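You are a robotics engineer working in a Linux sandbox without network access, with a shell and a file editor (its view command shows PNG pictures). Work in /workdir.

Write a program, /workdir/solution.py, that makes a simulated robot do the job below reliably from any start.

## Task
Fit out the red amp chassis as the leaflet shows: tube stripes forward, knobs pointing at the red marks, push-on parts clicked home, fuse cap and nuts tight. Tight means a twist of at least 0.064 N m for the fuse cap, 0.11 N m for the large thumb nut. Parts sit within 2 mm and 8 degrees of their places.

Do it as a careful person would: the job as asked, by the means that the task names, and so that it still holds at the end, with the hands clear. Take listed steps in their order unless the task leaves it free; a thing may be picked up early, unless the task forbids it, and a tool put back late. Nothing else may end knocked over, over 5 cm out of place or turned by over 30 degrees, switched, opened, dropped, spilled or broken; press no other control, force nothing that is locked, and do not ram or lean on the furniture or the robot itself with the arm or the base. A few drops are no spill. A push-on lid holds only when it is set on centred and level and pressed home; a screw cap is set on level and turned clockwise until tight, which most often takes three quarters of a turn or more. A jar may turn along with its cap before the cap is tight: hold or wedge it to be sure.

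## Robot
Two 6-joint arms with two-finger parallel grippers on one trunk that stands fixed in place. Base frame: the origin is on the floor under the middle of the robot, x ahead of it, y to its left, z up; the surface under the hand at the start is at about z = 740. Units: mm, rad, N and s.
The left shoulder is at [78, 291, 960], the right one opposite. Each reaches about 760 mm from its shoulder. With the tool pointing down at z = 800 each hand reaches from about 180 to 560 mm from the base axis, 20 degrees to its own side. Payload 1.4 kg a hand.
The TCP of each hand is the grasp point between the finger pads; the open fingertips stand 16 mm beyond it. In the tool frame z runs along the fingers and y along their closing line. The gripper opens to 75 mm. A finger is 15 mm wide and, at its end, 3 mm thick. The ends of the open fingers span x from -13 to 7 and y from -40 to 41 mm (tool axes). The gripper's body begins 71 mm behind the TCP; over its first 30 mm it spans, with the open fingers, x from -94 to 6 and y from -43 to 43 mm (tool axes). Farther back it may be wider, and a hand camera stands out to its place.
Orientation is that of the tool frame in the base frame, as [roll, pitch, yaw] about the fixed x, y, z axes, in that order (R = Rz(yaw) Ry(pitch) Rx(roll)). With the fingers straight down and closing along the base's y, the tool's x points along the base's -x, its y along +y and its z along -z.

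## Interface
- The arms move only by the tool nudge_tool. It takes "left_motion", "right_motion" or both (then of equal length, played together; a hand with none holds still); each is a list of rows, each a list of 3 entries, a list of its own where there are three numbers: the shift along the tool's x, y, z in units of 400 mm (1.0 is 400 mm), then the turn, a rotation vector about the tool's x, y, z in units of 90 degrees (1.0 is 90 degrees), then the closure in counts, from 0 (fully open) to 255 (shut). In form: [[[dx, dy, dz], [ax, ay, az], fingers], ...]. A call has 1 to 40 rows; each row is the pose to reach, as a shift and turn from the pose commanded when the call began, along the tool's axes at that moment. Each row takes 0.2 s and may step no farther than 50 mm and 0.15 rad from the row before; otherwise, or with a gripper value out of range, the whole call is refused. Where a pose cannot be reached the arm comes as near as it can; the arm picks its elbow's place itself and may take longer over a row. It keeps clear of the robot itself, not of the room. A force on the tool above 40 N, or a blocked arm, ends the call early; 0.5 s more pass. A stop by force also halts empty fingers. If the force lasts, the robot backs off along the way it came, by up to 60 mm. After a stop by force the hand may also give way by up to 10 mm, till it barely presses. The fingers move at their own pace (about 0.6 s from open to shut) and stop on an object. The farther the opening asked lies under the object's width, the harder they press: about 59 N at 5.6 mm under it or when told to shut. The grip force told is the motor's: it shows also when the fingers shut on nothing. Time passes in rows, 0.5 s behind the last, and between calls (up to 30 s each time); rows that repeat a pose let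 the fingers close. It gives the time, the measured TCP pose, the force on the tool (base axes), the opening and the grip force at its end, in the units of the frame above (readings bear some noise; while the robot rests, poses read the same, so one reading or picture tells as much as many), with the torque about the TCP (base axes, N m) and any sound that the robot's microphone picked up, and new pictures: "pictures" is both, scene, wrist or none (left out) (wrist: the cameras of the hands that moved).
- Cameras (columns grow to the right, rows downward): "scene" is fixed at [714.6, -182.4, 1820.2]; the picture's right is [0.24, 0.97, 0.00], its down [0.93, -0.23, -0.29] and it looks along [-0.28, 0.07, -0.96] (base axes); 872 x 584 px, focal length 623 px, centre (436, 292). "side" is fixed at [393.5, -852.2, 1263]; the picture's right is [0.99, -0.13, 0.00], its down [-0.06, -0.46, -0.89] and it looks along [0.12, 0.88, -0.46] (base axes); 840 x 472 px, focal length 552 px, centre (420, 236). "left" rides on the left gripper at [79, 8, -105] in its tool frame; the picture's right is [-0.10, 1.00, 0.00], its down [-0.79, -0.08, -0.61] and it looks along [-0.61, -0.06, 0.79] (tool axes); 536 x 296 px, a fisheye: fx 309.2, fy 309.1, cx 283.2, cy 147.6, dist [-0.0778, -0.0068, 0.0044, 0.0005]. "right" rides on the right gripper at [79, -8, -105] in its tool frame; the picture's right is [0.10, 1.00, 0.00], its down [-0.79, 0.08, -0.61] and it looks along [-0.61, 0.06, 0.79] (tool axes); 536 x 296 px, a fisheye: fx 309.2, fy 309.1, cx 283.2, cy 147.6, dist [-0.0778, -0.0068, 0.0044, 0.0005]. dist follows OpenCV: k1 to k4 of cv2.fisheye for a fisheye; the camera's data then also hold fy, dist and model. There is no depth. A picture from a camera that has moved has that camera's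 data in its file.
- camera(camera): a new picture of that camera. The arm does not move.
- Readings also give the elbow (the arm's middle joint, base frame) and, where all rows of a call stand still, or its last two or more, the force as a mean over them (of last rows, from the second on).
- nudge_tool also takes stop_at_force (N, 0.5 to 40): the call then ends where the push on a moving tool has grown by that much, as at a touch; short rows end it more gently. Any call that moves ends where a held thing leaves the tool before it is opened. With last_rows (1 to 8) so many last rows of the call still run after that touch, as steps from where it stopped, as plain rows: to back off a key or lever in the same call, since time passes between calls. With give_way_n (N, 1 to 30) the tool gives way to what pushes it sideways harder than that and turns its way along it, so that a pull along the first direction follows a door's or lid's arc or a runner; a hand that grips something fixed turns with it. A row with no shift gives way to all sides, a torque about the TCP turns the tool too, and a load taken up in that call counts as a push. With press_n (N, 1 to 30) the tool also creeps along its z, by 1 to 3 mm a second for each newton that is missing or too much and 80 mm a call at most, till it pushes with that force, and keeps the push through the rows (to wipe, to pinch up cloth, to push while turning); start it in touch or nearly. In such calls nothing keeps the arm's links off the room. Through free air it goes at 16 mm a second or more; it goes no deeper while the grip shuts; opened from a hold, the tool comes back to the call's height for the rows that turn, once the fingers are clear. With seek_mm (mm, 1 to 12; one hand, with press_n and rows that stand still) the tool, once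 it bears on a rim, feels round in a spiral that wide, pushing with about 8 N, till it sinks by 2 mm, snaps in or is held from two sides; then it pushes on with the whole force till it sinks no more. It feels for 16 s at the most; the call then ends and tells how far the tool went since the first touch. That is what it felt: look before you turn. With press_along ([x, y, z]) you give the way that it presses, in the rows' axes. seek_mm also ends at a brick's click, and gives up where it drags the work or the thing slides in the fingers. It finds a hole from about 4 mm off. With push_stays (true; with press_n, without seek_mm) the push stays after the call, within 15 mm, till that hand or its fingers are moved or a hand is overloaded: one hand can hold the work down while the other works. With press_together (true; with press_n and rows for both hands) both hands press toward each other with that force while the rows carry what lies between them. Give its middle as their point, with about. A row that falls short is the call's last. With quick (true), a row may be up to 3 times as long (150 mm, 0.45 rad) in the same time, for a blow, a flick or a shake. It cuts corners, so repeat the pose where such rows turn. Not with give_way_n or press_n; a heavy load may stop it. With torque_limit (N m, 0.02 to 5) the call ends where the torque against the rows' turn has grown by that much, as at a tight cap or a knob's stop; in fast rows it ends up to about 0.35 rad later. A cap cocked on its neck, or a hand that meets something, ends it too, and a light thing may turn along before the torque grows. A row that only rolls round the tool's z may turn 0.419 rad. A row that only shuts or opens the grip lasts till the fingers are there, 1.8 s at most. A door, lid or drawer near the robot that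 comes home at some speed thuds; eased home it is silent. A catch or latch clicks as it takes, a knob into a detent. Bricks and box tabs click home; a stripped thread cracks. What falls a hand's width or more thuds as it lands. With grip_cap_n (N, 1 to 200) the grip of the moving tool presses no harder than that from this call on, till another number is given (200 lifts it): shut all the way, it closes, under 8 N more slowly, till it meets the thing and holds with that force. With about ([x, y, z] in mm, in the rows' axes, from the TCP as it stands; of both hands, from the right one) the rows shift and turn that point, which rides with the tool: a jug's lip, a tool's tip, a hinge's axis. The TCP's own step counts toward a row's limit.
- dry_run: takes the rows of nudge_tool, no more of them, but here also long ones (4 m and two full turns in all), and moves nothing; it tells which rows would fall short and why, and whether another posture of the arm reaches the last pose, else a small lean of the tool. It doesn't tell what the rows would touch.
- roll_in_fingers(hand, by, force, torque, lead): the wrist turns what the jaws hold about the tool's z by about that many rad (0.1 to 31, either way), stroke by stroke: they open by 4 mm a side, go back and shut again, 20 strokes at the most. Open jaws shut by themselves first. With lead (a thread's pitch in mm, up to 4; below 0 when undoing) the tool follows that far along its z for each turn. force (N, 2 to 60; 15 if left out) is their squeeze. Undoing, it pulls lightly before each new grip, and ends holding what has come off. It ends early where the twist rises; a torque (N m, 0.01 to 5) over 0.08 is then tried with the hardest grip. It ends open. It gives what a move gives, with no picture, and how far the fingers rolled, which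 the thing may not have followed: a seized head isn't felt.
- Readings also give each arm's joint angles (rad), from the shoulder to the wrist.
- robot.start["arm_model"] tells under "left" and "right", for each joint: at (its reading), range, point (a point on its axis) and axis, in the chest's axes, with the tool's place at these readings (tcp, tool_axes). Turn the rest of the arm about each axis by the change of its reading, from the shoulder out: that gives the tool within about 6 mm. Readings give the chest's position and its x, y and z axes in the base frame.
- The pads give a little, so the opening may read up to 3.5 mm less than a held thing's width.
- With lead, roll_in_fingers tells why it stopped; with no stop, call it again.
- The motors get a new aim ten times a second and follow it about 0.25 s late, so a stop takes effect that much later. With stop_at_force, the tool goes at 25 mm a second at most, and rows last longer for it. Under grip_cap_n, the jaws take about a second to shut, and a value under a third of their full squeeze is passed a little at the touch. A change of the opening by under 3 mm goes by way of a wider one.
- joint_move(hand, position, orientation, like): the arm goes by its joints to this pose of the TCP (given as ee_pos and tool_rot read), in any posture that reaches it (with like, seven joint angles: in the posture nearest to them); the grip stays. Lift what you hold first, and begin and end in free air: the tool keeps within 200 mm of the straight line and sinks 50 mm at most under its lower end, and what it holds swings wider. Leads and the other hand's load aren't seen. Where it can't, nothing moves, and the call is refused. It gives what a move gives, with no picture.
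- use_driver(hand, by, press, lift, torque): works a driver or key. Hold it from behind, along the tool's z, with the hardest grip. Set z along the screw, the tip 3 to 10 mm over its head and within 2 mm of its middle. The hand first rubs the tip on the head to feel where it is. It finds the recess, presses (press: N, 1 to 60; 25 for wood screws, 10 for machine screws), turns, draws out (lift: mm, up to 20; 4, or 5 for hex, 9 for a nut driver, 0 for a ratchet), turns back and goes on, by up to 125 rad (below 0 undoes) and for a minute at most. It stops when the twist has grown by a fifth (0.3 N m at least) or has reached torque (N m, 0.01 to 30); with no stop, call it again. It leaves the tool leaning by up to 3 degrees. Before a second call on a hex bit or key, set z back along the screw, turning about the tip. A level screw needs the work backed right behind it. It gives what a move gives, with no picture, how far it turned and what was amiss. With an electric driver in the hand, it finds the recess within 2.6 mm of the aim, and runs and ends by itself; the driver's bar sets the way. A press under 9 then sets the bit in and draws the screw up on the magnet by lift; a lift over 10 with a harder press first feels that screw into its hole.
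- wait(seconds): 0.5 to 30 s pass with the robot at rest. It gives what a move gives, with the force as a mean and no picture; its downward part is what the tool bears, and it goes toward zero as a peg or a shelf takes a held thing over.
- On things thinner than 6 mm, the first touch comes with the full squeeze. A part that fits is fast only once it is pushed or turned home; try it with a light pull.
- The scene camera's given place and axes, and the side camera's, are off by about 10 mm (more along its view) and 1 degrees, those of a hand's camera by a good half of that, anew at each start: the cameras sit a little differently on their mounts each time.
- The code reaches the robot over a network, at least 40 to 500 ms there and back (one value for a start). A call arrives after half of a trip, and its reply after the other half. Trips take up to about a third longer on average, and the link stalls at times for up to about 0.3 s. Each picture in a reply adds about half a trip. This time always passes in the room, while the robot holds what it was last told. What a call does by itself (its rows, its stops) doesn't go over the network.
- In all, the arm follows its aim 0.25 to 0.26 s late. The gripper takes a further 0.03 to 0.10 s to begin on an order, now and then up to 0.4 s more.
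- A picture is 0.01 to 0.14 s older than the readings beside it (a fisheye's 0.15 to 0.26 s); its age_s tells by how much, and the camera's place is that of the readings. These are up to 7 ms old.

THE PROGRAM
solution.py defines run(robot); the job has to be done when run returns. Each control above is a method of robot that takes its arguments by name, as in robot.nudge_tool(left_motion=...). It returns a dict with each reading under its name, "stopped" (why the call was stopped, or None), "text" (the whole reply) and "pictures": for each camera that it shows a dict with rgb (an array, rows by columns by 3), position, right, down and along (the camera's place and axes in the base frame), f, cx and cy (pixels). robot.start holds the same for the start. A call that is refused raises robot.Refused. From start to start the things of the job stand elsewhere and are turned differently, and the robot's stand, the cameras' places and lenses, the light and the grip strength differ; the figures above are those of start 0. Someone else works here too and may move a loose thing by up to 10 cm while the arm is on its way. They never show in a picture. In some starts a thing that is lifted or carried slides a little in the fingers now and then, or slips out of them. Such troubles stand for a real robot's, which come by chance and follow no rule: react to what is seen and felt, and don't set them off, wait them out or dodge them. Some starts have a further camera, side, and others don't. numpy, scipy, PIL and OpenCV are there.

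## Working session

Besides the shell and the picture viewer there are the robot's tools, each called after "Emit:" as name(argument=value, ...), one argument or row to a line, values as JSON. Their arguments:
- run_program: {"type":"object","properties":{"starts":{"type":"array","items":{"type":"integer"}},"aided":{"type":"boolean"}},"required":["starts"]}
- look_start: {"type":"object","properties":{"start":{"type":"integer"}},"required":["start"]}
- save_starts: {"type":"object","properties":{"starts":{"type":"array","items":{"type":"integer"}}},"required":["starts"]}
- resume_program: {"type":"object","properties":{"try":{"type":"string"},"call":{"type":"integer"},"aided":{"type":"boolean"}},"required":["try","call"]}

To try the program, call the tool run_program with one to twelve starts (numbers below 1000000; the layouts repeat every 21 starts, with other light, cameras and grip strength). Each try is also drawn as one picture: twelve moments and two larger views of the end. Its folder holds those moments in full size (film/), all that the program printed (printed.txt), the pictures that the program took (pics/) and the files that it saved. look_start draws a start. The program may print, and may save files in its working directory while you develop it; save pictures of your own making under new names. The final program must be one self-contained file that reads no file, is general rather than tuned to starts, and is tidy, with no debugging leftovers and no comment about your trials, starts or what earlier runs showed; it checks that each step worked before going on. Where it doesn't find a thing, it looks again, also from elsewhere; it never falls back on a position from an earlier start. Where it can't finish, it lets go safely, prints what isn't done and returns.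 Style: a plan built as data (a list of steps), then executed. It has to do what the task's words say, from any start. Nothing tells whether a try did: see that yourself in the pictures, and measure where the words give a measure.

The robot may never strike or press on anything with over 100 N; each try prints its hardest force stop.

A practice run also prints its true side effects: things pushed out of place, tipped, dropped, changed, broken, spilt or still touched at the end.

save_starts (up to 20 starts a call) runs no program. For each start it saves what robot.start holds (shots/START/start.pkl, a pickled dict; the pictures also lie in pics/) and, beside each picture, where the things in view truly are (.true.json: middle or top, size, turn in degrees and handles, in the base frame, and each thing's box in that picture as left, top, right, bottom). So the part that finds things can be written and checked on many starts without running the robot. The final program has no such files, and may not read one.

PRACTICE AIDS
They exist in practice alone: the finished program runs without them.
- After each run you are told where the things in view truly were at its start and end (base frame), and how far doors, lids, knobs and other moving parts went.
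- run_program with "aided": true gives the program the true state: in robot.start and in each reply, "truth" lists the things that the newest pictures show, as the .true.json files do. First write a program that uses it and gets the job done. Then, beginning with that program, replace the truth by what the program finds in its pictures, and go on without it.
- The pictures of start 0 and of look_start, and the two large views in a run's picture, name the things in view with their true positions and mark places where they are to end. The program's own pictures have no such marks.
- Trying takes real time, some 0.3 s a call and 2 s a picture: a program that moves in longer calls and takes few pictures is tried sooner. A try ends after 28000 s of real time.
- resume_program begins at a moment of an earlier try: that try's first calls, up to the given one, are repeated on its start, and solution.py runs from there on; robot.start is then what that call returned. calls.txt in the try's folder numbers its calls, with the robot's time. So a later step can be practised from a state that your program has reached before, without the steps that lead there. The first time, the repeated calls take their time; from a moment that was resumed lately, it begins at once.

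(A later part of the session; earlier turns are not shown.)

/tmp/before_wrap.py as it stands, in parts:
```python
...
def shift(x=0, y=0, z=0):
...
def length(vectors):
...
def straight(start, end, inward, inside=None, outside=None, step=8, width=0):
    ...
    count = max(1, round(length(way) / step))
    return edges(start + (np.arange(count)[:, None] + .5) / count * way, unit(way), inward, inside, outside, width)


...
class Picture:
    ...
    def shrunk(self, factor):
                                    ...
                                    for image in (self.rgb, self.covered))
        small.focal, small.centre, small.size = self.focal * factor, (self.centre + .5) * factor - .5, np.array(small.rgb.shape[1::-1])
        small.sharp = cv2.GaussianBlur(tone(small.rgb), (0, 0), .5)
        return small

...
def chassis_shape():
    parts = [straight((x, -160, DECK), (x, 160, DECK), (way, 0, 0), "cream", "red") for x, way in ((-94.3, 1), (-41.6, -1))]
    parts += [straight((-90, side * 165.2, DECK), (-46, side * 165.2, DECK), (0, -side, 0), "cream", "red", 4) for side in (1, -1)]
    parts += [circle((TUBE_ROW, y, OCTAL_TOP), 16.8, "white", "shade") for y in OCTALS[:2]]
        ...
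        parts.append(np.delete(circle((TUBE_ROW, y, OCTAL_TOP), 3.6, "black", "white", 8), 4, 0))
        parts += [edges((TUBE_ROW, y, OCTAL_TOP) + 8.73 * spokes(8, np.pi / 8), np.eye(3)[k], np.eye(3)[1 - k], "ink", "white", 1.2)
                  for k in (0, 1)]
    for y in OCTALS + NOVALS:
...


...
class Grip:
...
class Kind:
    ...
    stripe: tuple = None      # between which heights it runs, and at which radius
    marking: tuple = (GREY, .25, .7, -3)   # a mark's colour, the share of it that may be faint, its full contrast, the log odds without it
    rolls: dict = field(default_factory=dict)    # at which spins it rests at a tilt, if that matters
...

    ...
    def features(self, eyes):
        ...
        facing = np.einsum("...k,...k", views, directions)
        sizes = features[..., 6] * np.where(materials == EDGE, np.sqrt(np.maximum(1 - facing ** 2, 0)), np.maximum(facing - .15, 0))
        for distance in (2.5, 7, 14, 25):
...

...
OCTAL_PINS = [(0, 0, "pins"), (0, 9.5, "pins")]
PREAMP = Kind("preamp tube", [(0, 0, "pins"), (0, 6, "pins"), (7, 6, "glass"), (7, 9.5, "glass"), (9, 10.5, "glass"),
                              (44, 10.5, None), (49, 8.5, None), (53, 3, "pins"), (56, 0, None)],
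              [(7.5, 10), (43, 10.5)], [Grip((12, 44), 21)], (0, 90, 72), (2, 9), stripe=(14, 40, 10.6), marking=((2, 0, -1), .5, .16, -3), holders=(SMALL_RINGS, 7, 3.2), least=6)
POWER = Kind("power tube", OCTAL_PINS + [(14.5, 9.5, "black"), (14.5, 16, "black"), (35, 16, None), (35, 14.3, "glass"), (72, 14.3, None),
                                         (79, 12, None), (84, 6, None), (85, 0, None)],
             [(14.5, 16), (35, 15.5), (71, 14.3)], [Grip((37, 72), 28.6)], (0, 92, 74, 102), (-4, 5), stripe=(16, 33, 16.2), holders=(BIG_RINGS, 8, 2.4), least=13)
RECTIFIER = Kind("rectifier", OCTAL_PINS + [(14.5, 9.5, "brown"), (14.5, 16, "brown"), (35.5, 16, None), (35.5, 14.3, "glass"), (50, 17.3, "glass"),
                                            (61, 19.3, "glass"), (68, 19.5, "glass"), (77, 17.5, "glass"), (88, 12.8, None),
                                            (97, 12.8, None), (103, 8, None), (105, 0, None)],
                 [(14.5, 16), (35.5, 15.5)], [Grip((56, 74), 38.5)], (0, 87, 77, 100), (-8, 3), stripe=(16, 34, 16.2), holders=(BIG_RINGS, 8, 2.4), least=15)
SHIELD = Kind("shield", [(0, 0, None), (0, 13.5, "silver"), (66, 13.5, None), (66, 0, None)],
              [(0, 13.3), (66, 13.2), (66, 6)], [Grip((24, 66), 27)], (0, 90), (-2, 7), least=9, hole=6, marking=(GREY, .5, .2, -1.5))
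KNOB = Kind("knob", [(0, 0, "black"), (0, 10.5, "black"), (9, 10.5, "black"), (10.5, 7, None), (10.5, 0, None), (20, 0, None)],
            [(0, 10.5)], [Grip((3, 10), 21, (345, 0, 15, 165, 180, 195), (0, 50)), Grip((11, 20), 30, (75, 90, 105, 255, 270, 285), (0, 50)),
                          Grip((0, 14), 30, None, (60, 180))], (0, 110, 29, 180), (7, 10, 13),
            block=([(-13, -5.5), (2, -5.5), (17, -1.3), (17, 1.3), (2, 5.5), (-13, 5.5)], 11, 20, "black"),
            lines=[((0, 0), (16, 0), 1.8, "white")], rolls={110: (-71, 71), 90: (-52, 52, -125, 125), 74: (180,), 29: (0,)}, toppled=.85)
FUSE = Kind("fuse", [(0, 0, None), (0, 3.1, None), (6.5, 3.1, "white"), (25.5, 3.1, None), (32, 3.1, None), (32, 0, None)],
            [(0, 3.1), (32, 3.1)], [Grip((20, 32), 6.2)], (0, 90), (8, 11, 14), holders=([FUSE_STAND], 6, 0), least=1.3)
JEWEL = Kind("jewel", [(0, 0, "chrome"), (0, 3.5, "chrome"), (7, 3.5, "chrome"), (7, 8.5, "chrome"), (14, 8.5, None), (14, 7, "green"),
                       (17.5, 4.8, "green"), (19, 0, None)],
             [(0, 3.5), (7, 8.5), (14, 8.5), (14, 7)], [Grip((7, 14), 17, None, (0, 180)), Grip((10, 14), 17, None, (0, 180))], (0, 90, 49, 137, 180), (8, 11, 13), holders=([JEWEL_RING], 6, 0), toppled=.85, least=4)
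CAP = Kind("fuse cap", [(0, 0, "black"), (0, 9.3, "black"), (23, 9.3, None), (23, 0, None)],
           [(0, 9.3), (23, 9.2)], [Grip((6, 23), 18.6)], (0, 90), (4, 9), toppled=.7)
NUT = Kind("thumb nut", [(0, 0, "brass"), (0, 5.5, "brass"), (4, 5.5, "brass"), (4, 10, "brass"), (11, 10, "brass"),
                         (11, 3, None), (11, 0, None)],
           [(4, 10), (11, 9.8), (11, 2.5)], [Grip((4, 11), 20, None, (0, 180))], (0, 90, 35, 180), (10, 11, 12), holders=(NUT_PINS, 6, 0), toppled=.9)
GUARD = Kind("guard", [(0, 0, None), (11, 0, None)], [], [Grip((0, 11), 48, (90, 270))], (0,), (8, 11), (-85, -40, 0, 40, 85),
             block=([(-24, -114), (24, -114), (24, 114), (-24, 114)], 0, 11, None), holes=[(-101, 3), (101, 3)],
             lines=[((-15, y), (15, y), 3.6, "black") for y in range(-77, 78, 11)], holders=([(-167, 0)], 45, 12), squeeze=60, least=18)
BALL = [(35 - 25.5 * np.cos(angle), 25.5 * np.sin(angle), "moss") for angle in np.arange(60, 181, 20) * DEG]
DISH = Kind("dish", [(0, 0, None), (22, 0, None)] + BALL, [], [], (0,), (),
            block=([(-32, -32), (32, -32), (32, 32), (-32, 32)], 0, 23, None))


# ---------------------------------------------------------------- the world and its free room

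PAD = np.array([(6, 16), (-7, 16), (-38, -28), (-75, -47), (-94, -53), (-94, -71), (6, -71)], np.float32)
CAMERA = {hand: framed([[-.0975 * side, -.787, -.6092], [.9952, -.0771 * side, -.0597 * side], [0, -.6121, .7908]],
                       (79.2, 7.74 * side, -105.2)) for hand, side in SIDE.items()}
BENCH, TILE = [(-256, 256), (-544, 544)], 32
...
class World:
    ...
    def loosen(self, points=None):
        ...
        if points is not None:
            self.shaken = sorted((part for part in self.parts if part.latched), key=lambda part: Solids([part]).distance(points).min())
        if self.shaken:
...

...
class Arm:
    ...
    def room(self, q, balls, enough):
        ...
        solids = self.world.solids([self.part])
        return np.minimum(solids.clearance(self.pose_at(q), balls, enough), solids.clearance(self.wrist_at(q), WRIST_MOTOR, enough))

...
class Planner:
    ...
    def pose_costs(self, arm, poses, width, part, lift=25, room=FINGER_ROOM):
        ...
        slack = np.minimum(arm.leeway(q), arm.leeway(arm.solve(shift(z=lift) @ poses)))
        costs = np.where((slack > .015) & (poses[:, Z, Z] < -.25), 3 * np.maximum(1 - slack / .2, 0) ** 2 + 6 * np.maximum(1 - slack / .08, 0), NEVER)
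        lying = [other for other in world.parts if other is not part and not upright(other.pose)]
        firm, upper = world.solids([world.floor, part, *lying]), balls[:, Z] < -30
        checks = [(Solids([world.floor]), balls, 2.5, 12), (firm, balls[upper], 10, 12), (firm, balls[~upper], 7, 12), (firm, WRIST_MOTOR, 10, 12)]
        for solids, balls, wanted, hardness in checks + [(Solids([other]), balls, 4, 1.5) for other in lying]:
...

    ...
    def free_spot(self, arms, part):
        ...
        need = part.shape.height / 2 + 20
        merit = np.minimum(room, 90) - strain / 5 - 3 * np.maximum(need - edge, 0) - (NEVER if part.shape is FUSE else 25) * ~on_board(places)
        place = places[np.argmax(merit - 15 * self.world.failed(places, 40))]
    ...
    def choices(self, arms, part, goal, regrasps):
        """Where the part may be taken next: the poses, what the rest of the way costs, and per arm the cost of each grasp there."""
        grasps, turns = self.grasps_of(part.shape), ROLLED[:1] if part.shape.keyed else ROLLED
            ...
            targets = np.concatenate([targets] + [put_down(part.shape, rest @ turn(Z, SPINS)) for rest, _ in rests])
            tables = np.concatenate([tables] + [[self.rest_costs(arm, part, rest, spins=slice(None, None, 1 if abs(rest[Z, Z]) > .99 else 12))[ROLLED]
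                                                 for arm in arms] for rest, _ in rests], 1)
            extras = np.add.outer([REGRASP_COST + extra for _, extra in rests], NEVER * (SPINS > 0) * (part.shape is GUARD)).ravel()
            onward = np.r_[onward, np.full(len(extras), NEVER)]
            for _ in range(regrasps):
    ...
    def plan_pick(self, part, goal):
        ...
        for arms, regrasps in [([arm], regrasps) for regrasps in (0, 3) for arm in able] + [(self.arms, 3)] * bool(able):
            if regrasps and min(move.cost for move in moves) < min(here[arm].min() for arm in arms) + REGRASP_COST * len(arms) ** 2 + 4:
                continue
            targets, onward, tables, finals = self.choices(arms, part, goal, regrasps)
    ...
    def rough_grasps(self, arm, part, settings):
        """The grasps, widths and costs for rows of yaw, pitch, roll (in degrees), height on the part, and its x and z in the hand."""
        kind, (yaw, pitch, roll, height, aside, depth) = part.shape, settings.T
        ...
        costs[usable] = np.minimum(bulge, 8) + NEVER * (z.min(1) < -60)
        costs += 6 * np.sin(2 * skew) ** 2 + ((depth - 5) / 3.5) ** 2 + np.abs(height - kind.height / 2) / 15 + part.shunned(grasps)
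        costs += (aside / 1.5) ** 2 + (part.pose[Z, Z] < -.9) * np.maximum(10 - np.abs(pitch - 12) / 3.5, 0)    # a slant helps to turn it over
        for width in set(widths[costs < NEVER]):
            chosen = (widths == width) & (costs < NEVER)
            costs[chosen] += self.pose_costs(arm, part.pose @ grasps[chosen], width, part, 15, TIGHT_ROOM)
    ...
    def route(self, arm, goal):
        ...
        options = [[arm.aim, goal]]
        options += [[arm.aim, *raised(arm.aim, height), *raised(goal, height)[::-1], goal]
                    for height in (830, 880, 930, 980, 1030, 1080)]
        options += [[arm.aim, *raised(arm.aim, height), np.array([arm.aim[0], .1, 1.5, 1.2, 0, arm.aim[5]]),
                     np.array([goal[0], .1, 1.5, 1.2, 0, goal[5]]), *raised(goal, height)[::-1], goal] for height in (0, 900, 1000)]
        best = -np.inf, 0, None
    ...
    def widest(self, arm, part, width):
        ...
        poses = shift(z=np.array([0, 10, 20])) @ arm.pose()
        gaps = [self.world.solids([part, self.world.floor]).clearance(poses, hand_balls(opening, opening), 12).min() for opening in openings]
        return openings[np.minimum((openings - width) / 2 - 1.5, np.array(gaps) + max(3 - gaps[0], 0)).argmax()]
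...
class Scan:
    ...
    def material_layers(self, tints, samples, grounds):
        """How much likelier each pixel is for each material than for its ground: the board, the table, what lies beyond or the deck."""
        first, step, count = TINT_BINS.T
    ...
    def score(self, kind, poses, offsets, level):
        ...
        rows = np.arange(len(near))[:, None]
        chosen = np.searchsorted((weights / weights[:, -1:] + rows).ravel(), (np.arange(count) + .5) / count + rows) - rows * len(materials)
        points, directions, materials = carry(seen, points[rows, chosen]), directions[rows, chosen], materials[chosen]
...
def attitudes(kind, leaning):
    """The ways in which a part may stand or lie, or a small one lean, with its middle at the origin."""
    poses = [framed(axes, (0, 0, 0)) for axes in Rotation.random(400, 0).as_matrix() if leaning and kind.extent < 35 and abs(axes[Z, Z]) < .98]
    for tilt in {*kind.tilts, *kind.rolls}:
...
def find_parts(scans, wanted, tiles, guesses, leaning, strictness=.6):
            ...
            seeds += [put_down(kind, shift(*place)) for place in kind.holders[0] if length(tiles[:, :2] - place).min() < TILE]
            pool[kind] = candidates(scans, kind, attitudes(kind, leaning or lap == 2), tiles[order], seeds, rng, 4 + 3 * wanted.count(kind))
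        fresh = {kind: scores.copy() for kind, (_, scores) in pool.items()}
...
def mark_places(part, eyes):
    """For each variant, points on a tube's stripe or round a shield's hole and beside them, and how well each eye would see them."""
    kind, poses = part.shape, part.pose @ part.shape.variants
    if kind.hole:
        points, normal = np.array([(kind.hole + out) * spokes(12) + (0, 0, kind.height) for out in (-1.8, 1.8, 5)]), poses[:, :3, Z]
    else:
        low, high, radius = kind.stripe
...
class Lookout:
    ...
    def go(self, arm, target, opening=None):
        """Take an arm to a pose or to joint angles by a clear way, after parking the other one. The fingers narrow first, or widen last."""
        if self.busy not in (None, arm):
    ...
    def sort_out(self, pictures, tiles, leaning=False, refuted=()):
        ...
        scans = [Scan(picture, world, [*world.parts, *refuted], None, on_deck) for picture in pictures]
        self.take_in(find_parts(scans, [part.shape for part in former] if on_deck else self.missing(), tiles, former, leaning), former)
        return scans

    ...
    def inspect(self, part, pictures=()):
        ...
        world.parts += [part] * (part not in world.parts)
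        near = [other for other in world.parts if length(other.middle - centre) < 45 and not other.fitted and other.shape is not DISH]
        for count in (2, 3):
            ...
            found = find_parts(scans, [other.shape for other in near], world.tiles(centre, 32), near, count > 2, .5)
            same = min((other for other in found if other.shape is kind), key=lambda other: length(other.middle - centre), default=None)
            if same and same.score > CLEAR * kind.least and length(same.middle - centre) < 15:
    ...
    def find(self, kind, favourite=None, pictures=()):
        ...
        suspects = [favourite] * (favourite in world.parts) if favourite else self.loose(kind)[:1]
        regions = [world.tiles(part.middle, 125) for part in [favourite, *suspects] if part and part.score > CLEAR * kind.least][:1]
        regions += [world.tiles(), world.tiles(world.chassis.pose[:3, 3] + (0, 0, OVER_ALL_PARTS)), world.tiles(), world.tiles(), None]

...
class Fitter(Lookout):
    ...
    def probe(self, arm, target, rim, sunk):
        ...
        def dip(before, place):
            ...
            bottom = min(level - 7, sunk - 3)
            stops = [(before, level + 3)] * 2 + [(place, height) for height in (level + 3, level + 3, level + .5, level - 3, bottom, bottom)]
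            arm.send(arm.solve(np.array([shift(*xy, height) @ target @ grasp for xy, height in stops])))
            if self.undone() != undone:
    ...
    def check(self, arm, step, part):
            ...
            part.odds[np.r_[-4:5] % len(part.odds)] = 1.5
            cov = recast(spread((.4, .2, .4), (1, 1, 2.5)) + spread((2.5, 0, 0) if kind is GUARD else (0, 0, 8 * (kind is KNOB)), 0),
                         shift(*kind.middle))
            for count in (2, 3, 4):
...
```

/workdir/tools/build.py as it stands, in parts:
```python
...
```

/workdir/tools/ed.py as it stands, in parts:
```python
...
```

```bash
cd /workdir && cat > /tmp/e.py <<'E'
from ed import *
def brk(f,left,right,indent): sub(f,left+' '+right,left+'\n'+' '*indent+right)
sub('p2','''        small.focal, small.centre, small.size = self.focal * factor, (self.centre + .5) * factor - .5, np.array(small.rgb.shape[1::-1])
''','''        small.focal, small.centre = self.focal * factor, (self.centre + .5) * factor - .5
        small.size = np.array(small.rgb.shape[1::-1])
''')
brk('p3','"cream", "red", 4)','for side in (1, -1)]',14)
sub('p3','''np.eye(3)[k], np.eye(3)[1 - k], "ink", "white", 1.2)
                  for k in (0, 1)]''','''np.eye(3)[k], np.eye(3)[1 - k],
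                        "ink", "white", 1.2) for k in (0, 1)]''')
sub('p3',"# a mark's colour, the share of it that may be faint, its full contrast, the log odds without it","# a mark's colour, its faint share, its full contrast, the log odds without it")
brk('p3','np.sqrt(np.maximum(1 - facing ** 2, 0)),','np.maximum(facing - .15, 0))',44)
between('p3','PREAMP = Kind(','BALL = ','''PREAMP = Kind("preamp tube",
              [(0, 0, "pins"), (0, 6, "pins"), (7, 6, "glass"), (7, 9.5, "glass"), (9, 10.5, "glass"), (44, 10.5, None),
               (49, 8.5, None), (53, 3, "pins"), (56, 0, None)],
              [(7.5, 10), (43, 10.5)], [Grip((12, 44), 21)], (0, 90, 72), (2, 9),
              stripe=(14, 40, 10.6), marking=((2, 0, -1), .5, .16, -3), holders=(SMALL_RINGS, 7, 3.2), least=6)
POWER = Kind("power tube",
             OCTAL_PINS + [(14.5, 9.5, "black"), (14.5, 16, "black"), (35, 16, None), (35, 14.3, "glass"), (72, 14.3, None),
                           (79, 12, None), (84, 6, None), (85, 0, None)],
             [(14.5, 16), (35, 15.5), (71, 14.3)], [Grip((37, 72), 28.6)], (0, 92, 74, 102), (-4, 5),
             stripe=(16, 33, 16.2), holders=(BIG_RINGS, 8, 2.4), least=13)
RECTIFIER = Kind("rectifier",
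                 OCTAL_PINS + [(14.5, 9.5, "brown"), (14.5, 16, "brown"), (35.5, 16, None), (35.5, 14.3, "glass"),
                               (50, 17.3, "glass"), (61, 19.3, "glass"), (68, 19.5, "glass"), (77, 17.5, "glass"),
                               (88, 12.8, None), (97, 12.8, None), (103, 8, None), (105, 0, None)],
                 [(14.5, 16), (35.5, 15.5)], [Grip((56, 74), 38.5)], (0, 87, 77, 100), (-8, 3),
                 stripe=(16, 34, 16.2), holders=(BIG_RINGS, 8, 2.4), least=15)
SHIELD = Kind("shield",
              [(0, 0, None), (0, 13.5, "silver"), (66, 13.5, None), (66, 0, None)],
              [(0, 13.3), (66, 13.2), (66, 6)], [Grip((24, 66), 27)], (0, 90), (-2, 7),
              least=9, hole=6, marking=(GREY, .5, .2, -1.5))
KNOB = Kind("knob",
            [(0, 0, "black"), (0, 10.5, "black"), (9, 10.5, "black"), (10.5, 7, None), (10.5, 0, None), (20, 0, None)],
            [(0, 10.5)],
            [Grip((3, 10), 21, (345, 0, 15, 165, 180, 195), (0, 50)), Grip((11, 20), 30, (75, 90, 105, 255, 270, 285), (0, 50)),
             Grip((0, 14), 30, None, (60, 180))], (0, 110, 29, 180), (7, 10, 13),
            block=([(-13, -5.5), (2, -5.5), (17, -1.3), (17, 1.3), (2, 5.5), (-13, 5.5)], 11, 20, "black"),
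            lines=[((0, 0), (16, 0), 1.8, "white")],
            rolls={110: (-71, 71), 90: (-52, 52, -125, 125), 74: (180,), 29: (0,)}, toppled=.85)
FUSE = Kind("fuse",
            [(0, 0, None), (0, 3.1, None), (6.5, 3.1, "white"), (25.5, 3.1, None), (32, 3.1, None), (32, 0, None)],
            [(0, 3.1), (32, 3.1)], [Grip((20, 32), 6.2)], (0, 90), (8, 11, 14), holders=([FUSE_STAND], 6, 0), least=1.3)
JEWEL = Kind("jewel",
             [(0, 0, "chrome"), (0, 3.5, "chrome"), (7, 3.5, "chrome"), (7, 8.5, "chrome"), (14, 8.5, None), (14, 7, "green"),
              (17.5, 4.8, "green"), (19, 0, None)],
             [(0, 3.5), (7, 8.5), (14, 8.5), (14, 7)], [Grip((7, 14), 17, None, (0, 180)), Grip((10, 14), 17, None, (0, 180))],
             (0, 90, 49, 137, 180), (8, 11, 13), holders=([JEWEL_RING], 6, 0), toppled=.85, least=4)
CAP = Kind("fuse cap",
           [(0, 0, "black"), (0, 9.3, "black"), (23, 9.3, None), (23, 0, None)],
           [(0, 9.3), (23, 9.2)], [Grip((6, 23), 18.6)], (0, 90), (4, 9), toppled=.7)
NUT = Kind("thumb nut",
           [(0, 0, "brass"), (0, 5.5, "brass"), (4, 5.5, "brass"), (4, 10, "brass"), (11, 10, "brass"), (11, 3, None),
            (11, 0, None)],
           [(4, 10), (11, 9.8), (11, 2.5)], [Grip((4, 11), 20, None, (0, 180))], (0, 90, 35, 180), (10, 11, 12),
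           holders=(NUT_PINS, 6, 0), toppled=.9)
GUARD = Kind("guard",
             [(0, 0, None), (11, 0, None)], [], [Grip((0, 11), 48, (90, 270))], (0,), (8, 11), (-85, -40, 0, 40, 85),
             block=([(-24, -114), (24, -114), (24, 114), (-24, 114)], 0, 11, None), holes=[(-101, 3), (101, 3)],
             lines=[((-15, y), (15, y), 3.6, "black") for y in range(-77, 78, 11)],
             holders=([(-167, 0)], 45, 12), squeeze=60, least=18)
''')
brk('p4','if part.latched),','key=lambda part: Solids',33)
brk('p5','balls, enough),','solids.clearance(self.wrist_at',26)
brk('p6','(poses[:, Z, Z] < -.25),','3 * np.maximum',25)
brk('p6','(firm, balls[~upper], 7, 12),','(firm, WRIST_MOTOR',18)
sub('p6','''        merit = np.minimum(room, 90) - strain / 5 - 3 * np.maximum(need - edge, 0) - (NEVER if part.shape is FUSE else 25) * ~on_board(places)''',
'''        merit = (np.minimum(room, 90) - strain / 5 - 3 * np.maximum(need - edge, 0)
                 - (NEVER if part.shape is FUSE else 25) * ~on_board(places))''')
sub('p6',"Where the part may be taken next: the poses, what the rest of the way costs, and per arm the cost of each grasp there.","Where the part may go next: the poses, the cost of the rest of the way, and per arm that of each grasp there.")
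sub('p6','''            tables = np.concatenate([tables] + [[self.rest_costs(arm, part, rest, spins=slice(None, None, 1 if abs(rest[Z, Z]) > .99 else 12))[ROLLED]
                                                 for arm in arms] for rest, _ in rests], 1)
''','''            tables = np.concatenate([tables] + [
                [self.rest_costs(arm, part, rest, spins=slice(None, None, 1 if abs(rest[Z, Z]) > .99 else 12))[ROLLED]
                 for arm in arms] for rest, _ in rests], 1)
''')
brk('p6','for _, extra in rests],','NEVER * (SPINS',34)
sub('p6','''            if regrasps and min(move.cost for move in moves) < min(here[arm].min() for arm in arms) + REGRASP_COST * len(arms) ** 2 + 4:
''','''            at_least = min(here[arm].min() for arm in arms) + REGRASP_COST * len(arms) ** 2 + 4
            if regrasps and min(move.cost for move in moves) < at_least:
''')
sub('p6',"The grasps, widths and costs for rows of yaw, pitch, roll (in degrees), height on the part, and its x and z in the hand.","Grasps, widths and costs for rows of yaw, pitch, roll (in degrees), height on the part, its x and z in the hand.")
sub('p6','''        costs += 6 * np.sin(2 * skew) ** 2 + ((depth - 5) / 3.5) ** 2 + np.abs(height - kind.height / 2) / 15 + part.shunned(grasps)
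        costs += (aside / 1.5) ** 2 + (part.pose[Z, Z] < -.9) * np.maximum(10 - np.abs(pitch - 12) / 3.5, 0)    # a slant helps to turn it over
''','''        costs += 6 * np.sin(2 * skew) ** 2 + ((depth - 5) / 3.5) ** 2 + np.abs(height - kind.height / 2) / 15
        costs += (aside / 1.5) ** 2 + part.shunned(grasps)
        costs += (part.pose[Z, Z] < -.9) * np.maximum(10 - np.abs(pitch - 12) / 3.5, 0)    # a slant helps to turn it over
''')
brk('p6','*raised(goal, height)[::-1], goal]','for height in (0, 900',20)
brk('p6','12).min()','for opening in openings]',16)
sub('p7',"How much likelier each pixel is for each material than for its ground: the board, the table, what lies beyond or the deck.","How much likelier each pixel is for each material than for its ground: board, table, background or deck.")
brk('p7','rows).ravel(),','(np.arange(count)',33)
brk('p7','Rotation.random(400, 0).as_matrix()','if leaning',13)
brk('p7','tiles[order], seeds, rng,','4 + 3',36)
sub('p7',"For each variant, points on a tube's stripe or round a shield's hole and beside them, and how well each eye would see them.","For each variant, points on and beside a tube's stripe or a shield's hole, and how well each eye would see them.")
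sub('p7','''        points, normal = np.array([(kind.hole + out) * spokes(12) + (0, 0, kind.height) for out in (-1.8, 1.8, 5)]), poses[:, :3, Z]
''','''        points = np.array([(kind.hole + out) * spokes(12) + (0, 0, kind.height) for out in (-1.8, 1.8, 5)])
        normal = poses[:, :3, Z]
''')
sub('p8','Take an arm to a pose or to joint angles by a clear way, after parking the other one. The fingers narrow first, or widen last.','Park the other arm, then take this one to a pose or joint angles by a clear way, with the narrower opening.')
sub('p8','''        self.take_in(find_parts(scans, [part.shape for part in former] if on_deck else self.missing(), tiles, former, leaning), former)
''','''        wanted = [part.shape for part in former] if on_deck else self.missing()
        self.take_in(find_parts(scans, wanted, tiles, former, leaning), former)
''')
brk('p8','near = [other for other in world.parts','if length(other.middle',16)
brk('p8','if other.shape is kind),','key=lambda other',23)
brk('p8','for part in [favourite, *suspects]','if part and',19)
brk('p8','(0, 0, OVER_ALL_PARTS)),','world.tiles(), world.tiles(), None]',20)
sub('p9','''            stops = [(before, level + 3)] * 2 + [(place, height) for height in (level + 3, level + 3, level + .5, level - 3, bottom, bottom)]
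''','''            heights = level + 3, level + 3, level + .5, level - 3, bottom, bottom
            stops = [(before, level + 3)] * 2 + [(place, height) for height in heights]
''')
sub('p9','''            cov = recast(spread((.4, .2, .4), (1, 1, 2.5)) + spread((2.5, 0, 0) if kind is GUARD else (0, 0, 8 * (kind is KNOB)), 0),
                         shift(*kind.middle))
''','''            play = spread((2.5, 0, 0) if kind is GUARD else (0, 0, 8 * (kind is KNOB)), 0)
            cov = recast(spread((.4, .2, .4), (1, 1, 2.5)) + play, shift(*kind.middle))
''')
E
PYTHONPATH=tools python3 /tmp/e.py && python3 tools/build.py && python3 - <<'E'
import ast,difflib
def norm(f):
    t=ast.parse(open(f).read())
    for n in ast.walk(t):
        if isinstance(n,(ast.FunctionDef,ast.ClassDef,ast.Module)) and ast.get_docstring(n): n.body[0]=ast.Pass()
    return ast.unparse(t).splitlines()
for l in difflib.unified_diff(norm('/tmp/before_wrap.py'),norm('/workdir/solution.py'),n=0,lineterm=''):
    if not l.startswith('@@'): print(l[:190])
import re,collections
s=open('/workdir/solution.py').read(); c=collections.Counter(re.findall(r'\w+',s)); t=ast.parse(s)
names={n.name for n in ast.walk(t) if isinstance(n,(ast.FunctionDef,ast.ClassDef))}|{n.id for n in ast.walk(t) if isinstance(n,ast.Name) and isinstance(n.ctx,ast.Store)}|{n.attr for n in ast.walk(t) if isinstance(n,ast.Attribute) and isinstance(n.ctx,ast.Store)}
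print('unused',[n for n in names if c[n]<2]); print(max(map(len,s.splitlines())))
E
grep -n "#" solution.py | grep -v "# --" | cut -c1-150 | sed 's/  */ /g' | head -50
```

```text
--- 
+++ 
-        small.focal, small.centre, small.size = (self.focal * factor, (self.centre + 0.5) * factor - 0.5, np.array(small.rgb.shape[1::-1]))
+        small.focal, small.centre = (self.focal * factor, (self.centre + 0.5) * factor - 0.5)
+        small.size = np.array(small.rgb.shape[1::-1])
-            if regrasps and min((move.cost for move in moves)) < min((here[arm].min() for arm in arms)) + REGRASP_COST * len(arms) ** 2 + 4:
+            at_least = min((here[arm].min() for arm in arms)) + REGRASP_COST * len(arms) ** 2 + 4
+            if regrasps and min((move.cost for move in moves)) < at_least:
-        costs += 6 * np.sin(2 * skew) ** 2 + ((depth - 5) / 3.5) ** 2 + np.abs(height - kind.height / 2) / 15 + part.shunned(grasps)
-        costs += (aside / 1.5) ** 2 + (part.pose[Z, Z] < -0.9) * np.maximum(10 - np.abs(pitch - 12) / 3.5, 0)
+        costs += 6 * np.sin(2 * skew) ** 2 + ((depth - 5) / 3.5) ** 2 + np.abs(height - kind.height / 2) / 15
+        costs += (aside / 1.5) ** 2 + part.shunned(grasps)
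+        costs += (part.pose[Z, Z] < -0.9) * np.maximum(10 - np.abs(pitch - 12) / 3.5, 0)
-        points, normal = (np.array([(kind.hole + out) * spokes(12) + (0, 0, kind.height) for out in (-1.8, 1.8, 5)]), poses[:, :3, Z])
+        points = np.array([(kind.hole + out) * spokes(12) + (0, 0, kind.height) for out in (-1.8, 1.8, 5)])
+        normal = poses[:, :3, Z]
-        self.take_in(find_parts(scans, [part.shape for part in former] if on_deck else self.missing(), tiles, former, leaning), former)
+        wanted = [part.shape for part in former] if on_deck else self.missing()
+        self.take_in(find_parts(scans, wanted, tiles, former, leaning), former)
-            stops = [(before, level + 3)] * 2 + [(place, height) for height in (level + 3, level + 3, level + 0.5, level - 3, bottom, bottom)]
+            heights = (level + 3, level + 3, level + 0.5, level - 3, bottom, bottom)
+            stops = [(before, level + 3)] * 2 + [(place, height) for height in heights]
-            cov = recast(spread((0.4, 0.2, 0.4), (1, 1, 2.5)) + spread((2.5, 0, 0) if kind is GUARD else (0, 0, 8 * (kind is KNOB)), 0), shift(*kind.middle))
+            play = spread((2.5, 0, 0) if kind is GUARD else (0, 0, 8 * (kind is KNOB)), 0)
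+            cov = recast(spread((0.4, 0.2, 0.4), (1, 1, 2.5)) + play, shift(*kind.middle))
unused ['run']
140
535:# Mean and deviation of brightness against the floor, of redness and of yellowness, all as logarithms.
565: band: tuple # between which heights
567: spins: tuple = None # at which turns about the part's axis, if not at all
568: slants: tuple = (0, 130) # between which angles to the part's axis
575: profile: list # from the bottom: z, radius, material from there on
576: rims: list # z and radius of the circles that show as edges
578: tilts: tuple # the tilts at which it comes to rest; the second is the one to lay it down at
579: depths: tuple # how far beyond the TCP it may be held
580: asides: tuple = (0,) # how far from its axis it may be held
581: block: tuple = None # corners (anticlockwise), bottom, top, material
582: lines: tuple = () # marks on the block's top: start, end, width, colour
583: holes: tuple = () # in the block's top: y, radius
584: stripe: tuple = None # between which heights it runs, and at which radius
585: marking: tuple = (GREY, .25, .7, -3) # a mark's colour, its faint share, its full contrast, the log odds without it
586: rolls: dict = field(default_factory=dict) # at which spins it rests at a tilt, if that matters
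587: holders: tuple = ([(9e3, 0)], 0, 0) # their places, within which distance they hold it, how high over the board
588: toppled: float = .95 # how much evidence for any pose but the upright one counts
590: least: float = 8 # the score under which a find is not believed
591: hole: float = 0 # the radius of the hole that tells its closed end from its open one
858: fitted: object = None # the step of the plan that it fulfils
860: missed: list = field(default_factory=list) # the poses of the tool at which a grasp failed
861: odds: np.ndarray = None # for each variant of its pose, as logarithms; the first is the best
926: self.clicks, self.shaken = 0, [] # clicks less pops heard; the clicked-in parts by their nearness to the last pop
1492: costs += (part.pose[Z, Z] < -.9) * np.maximum(10 - np.abs(pitch - 12) / 3.5, 0) # a slant helps to turn it over
1609:CELL = 4 # mm between the places at which a part is first tried
1610:SCALE = 1.1 # pixels per mm at which a near picture is read
1953:# Views for the left arm, mirrored for the right: the place looked at, its distance, the hand's yaw and pitch.
1959:CLEAR = 1.6 # times its least score, and a part shows clearly
2287:PATIENCE, MOST_GRIPS = 2000, 40 # seconds and grips for one step
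2288:GENTLE_SQUEEZE, STROKE_SQUEEZE, HOLD_DOWN = 15, 33, 4 # N
2289:TIGHT = .18 # N m: well over what the cap and the nuts need
2660: place: tuple # of the part's origin on the chassis
2661: hover: float # from how far over that place it is lowered
2662: rims: list # the heights at which it has to find its way in, each with the one under which it is in
2664: turns: float = 0 # that its thread takes
```

```bash
cd /workdir && md5sum solution.py && ls runs | tail -8 && grep -c "harness\|SUBSETS" solution.py; ps aux --sort=-rss | head -5 | cut -c1-150; free -m
```

```text
d9fc67e8916fb1498de28016d3ad0fd2  solution.py
029_start335
029_start339
029_start344
029_start365
029_start386
029_start407
030_start428
030_start449
0
USER       PID %CPU %MEM    VSZ   RSS TTY      STAT START   TIME COMMAND
root         1  0.5  0.3  67012 13980 ?        S<Ll 12:41   1:55 /process_api --firecracker-init --addr 0.0.0.0:2024 --max-ws-buffer-size 32768 --bloc
agent     1673  0.0  0.1   5944  4912 ?        Ss   12:44   0:00 bash /dev/fd/3
agent     6050  0.0  0.1   7112  4172 ?        R    18:16   0:00 ps aux --sort=-rss
               total        used        free      shared  buff/cache   available
Mem:            3984         304        3735          13         136        3679
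Swap:              0           0           0
```

```bash
cd /workdir && rm -rf dev/src_031 && cp -r src dev/src_031
```

```text
(no output)
```

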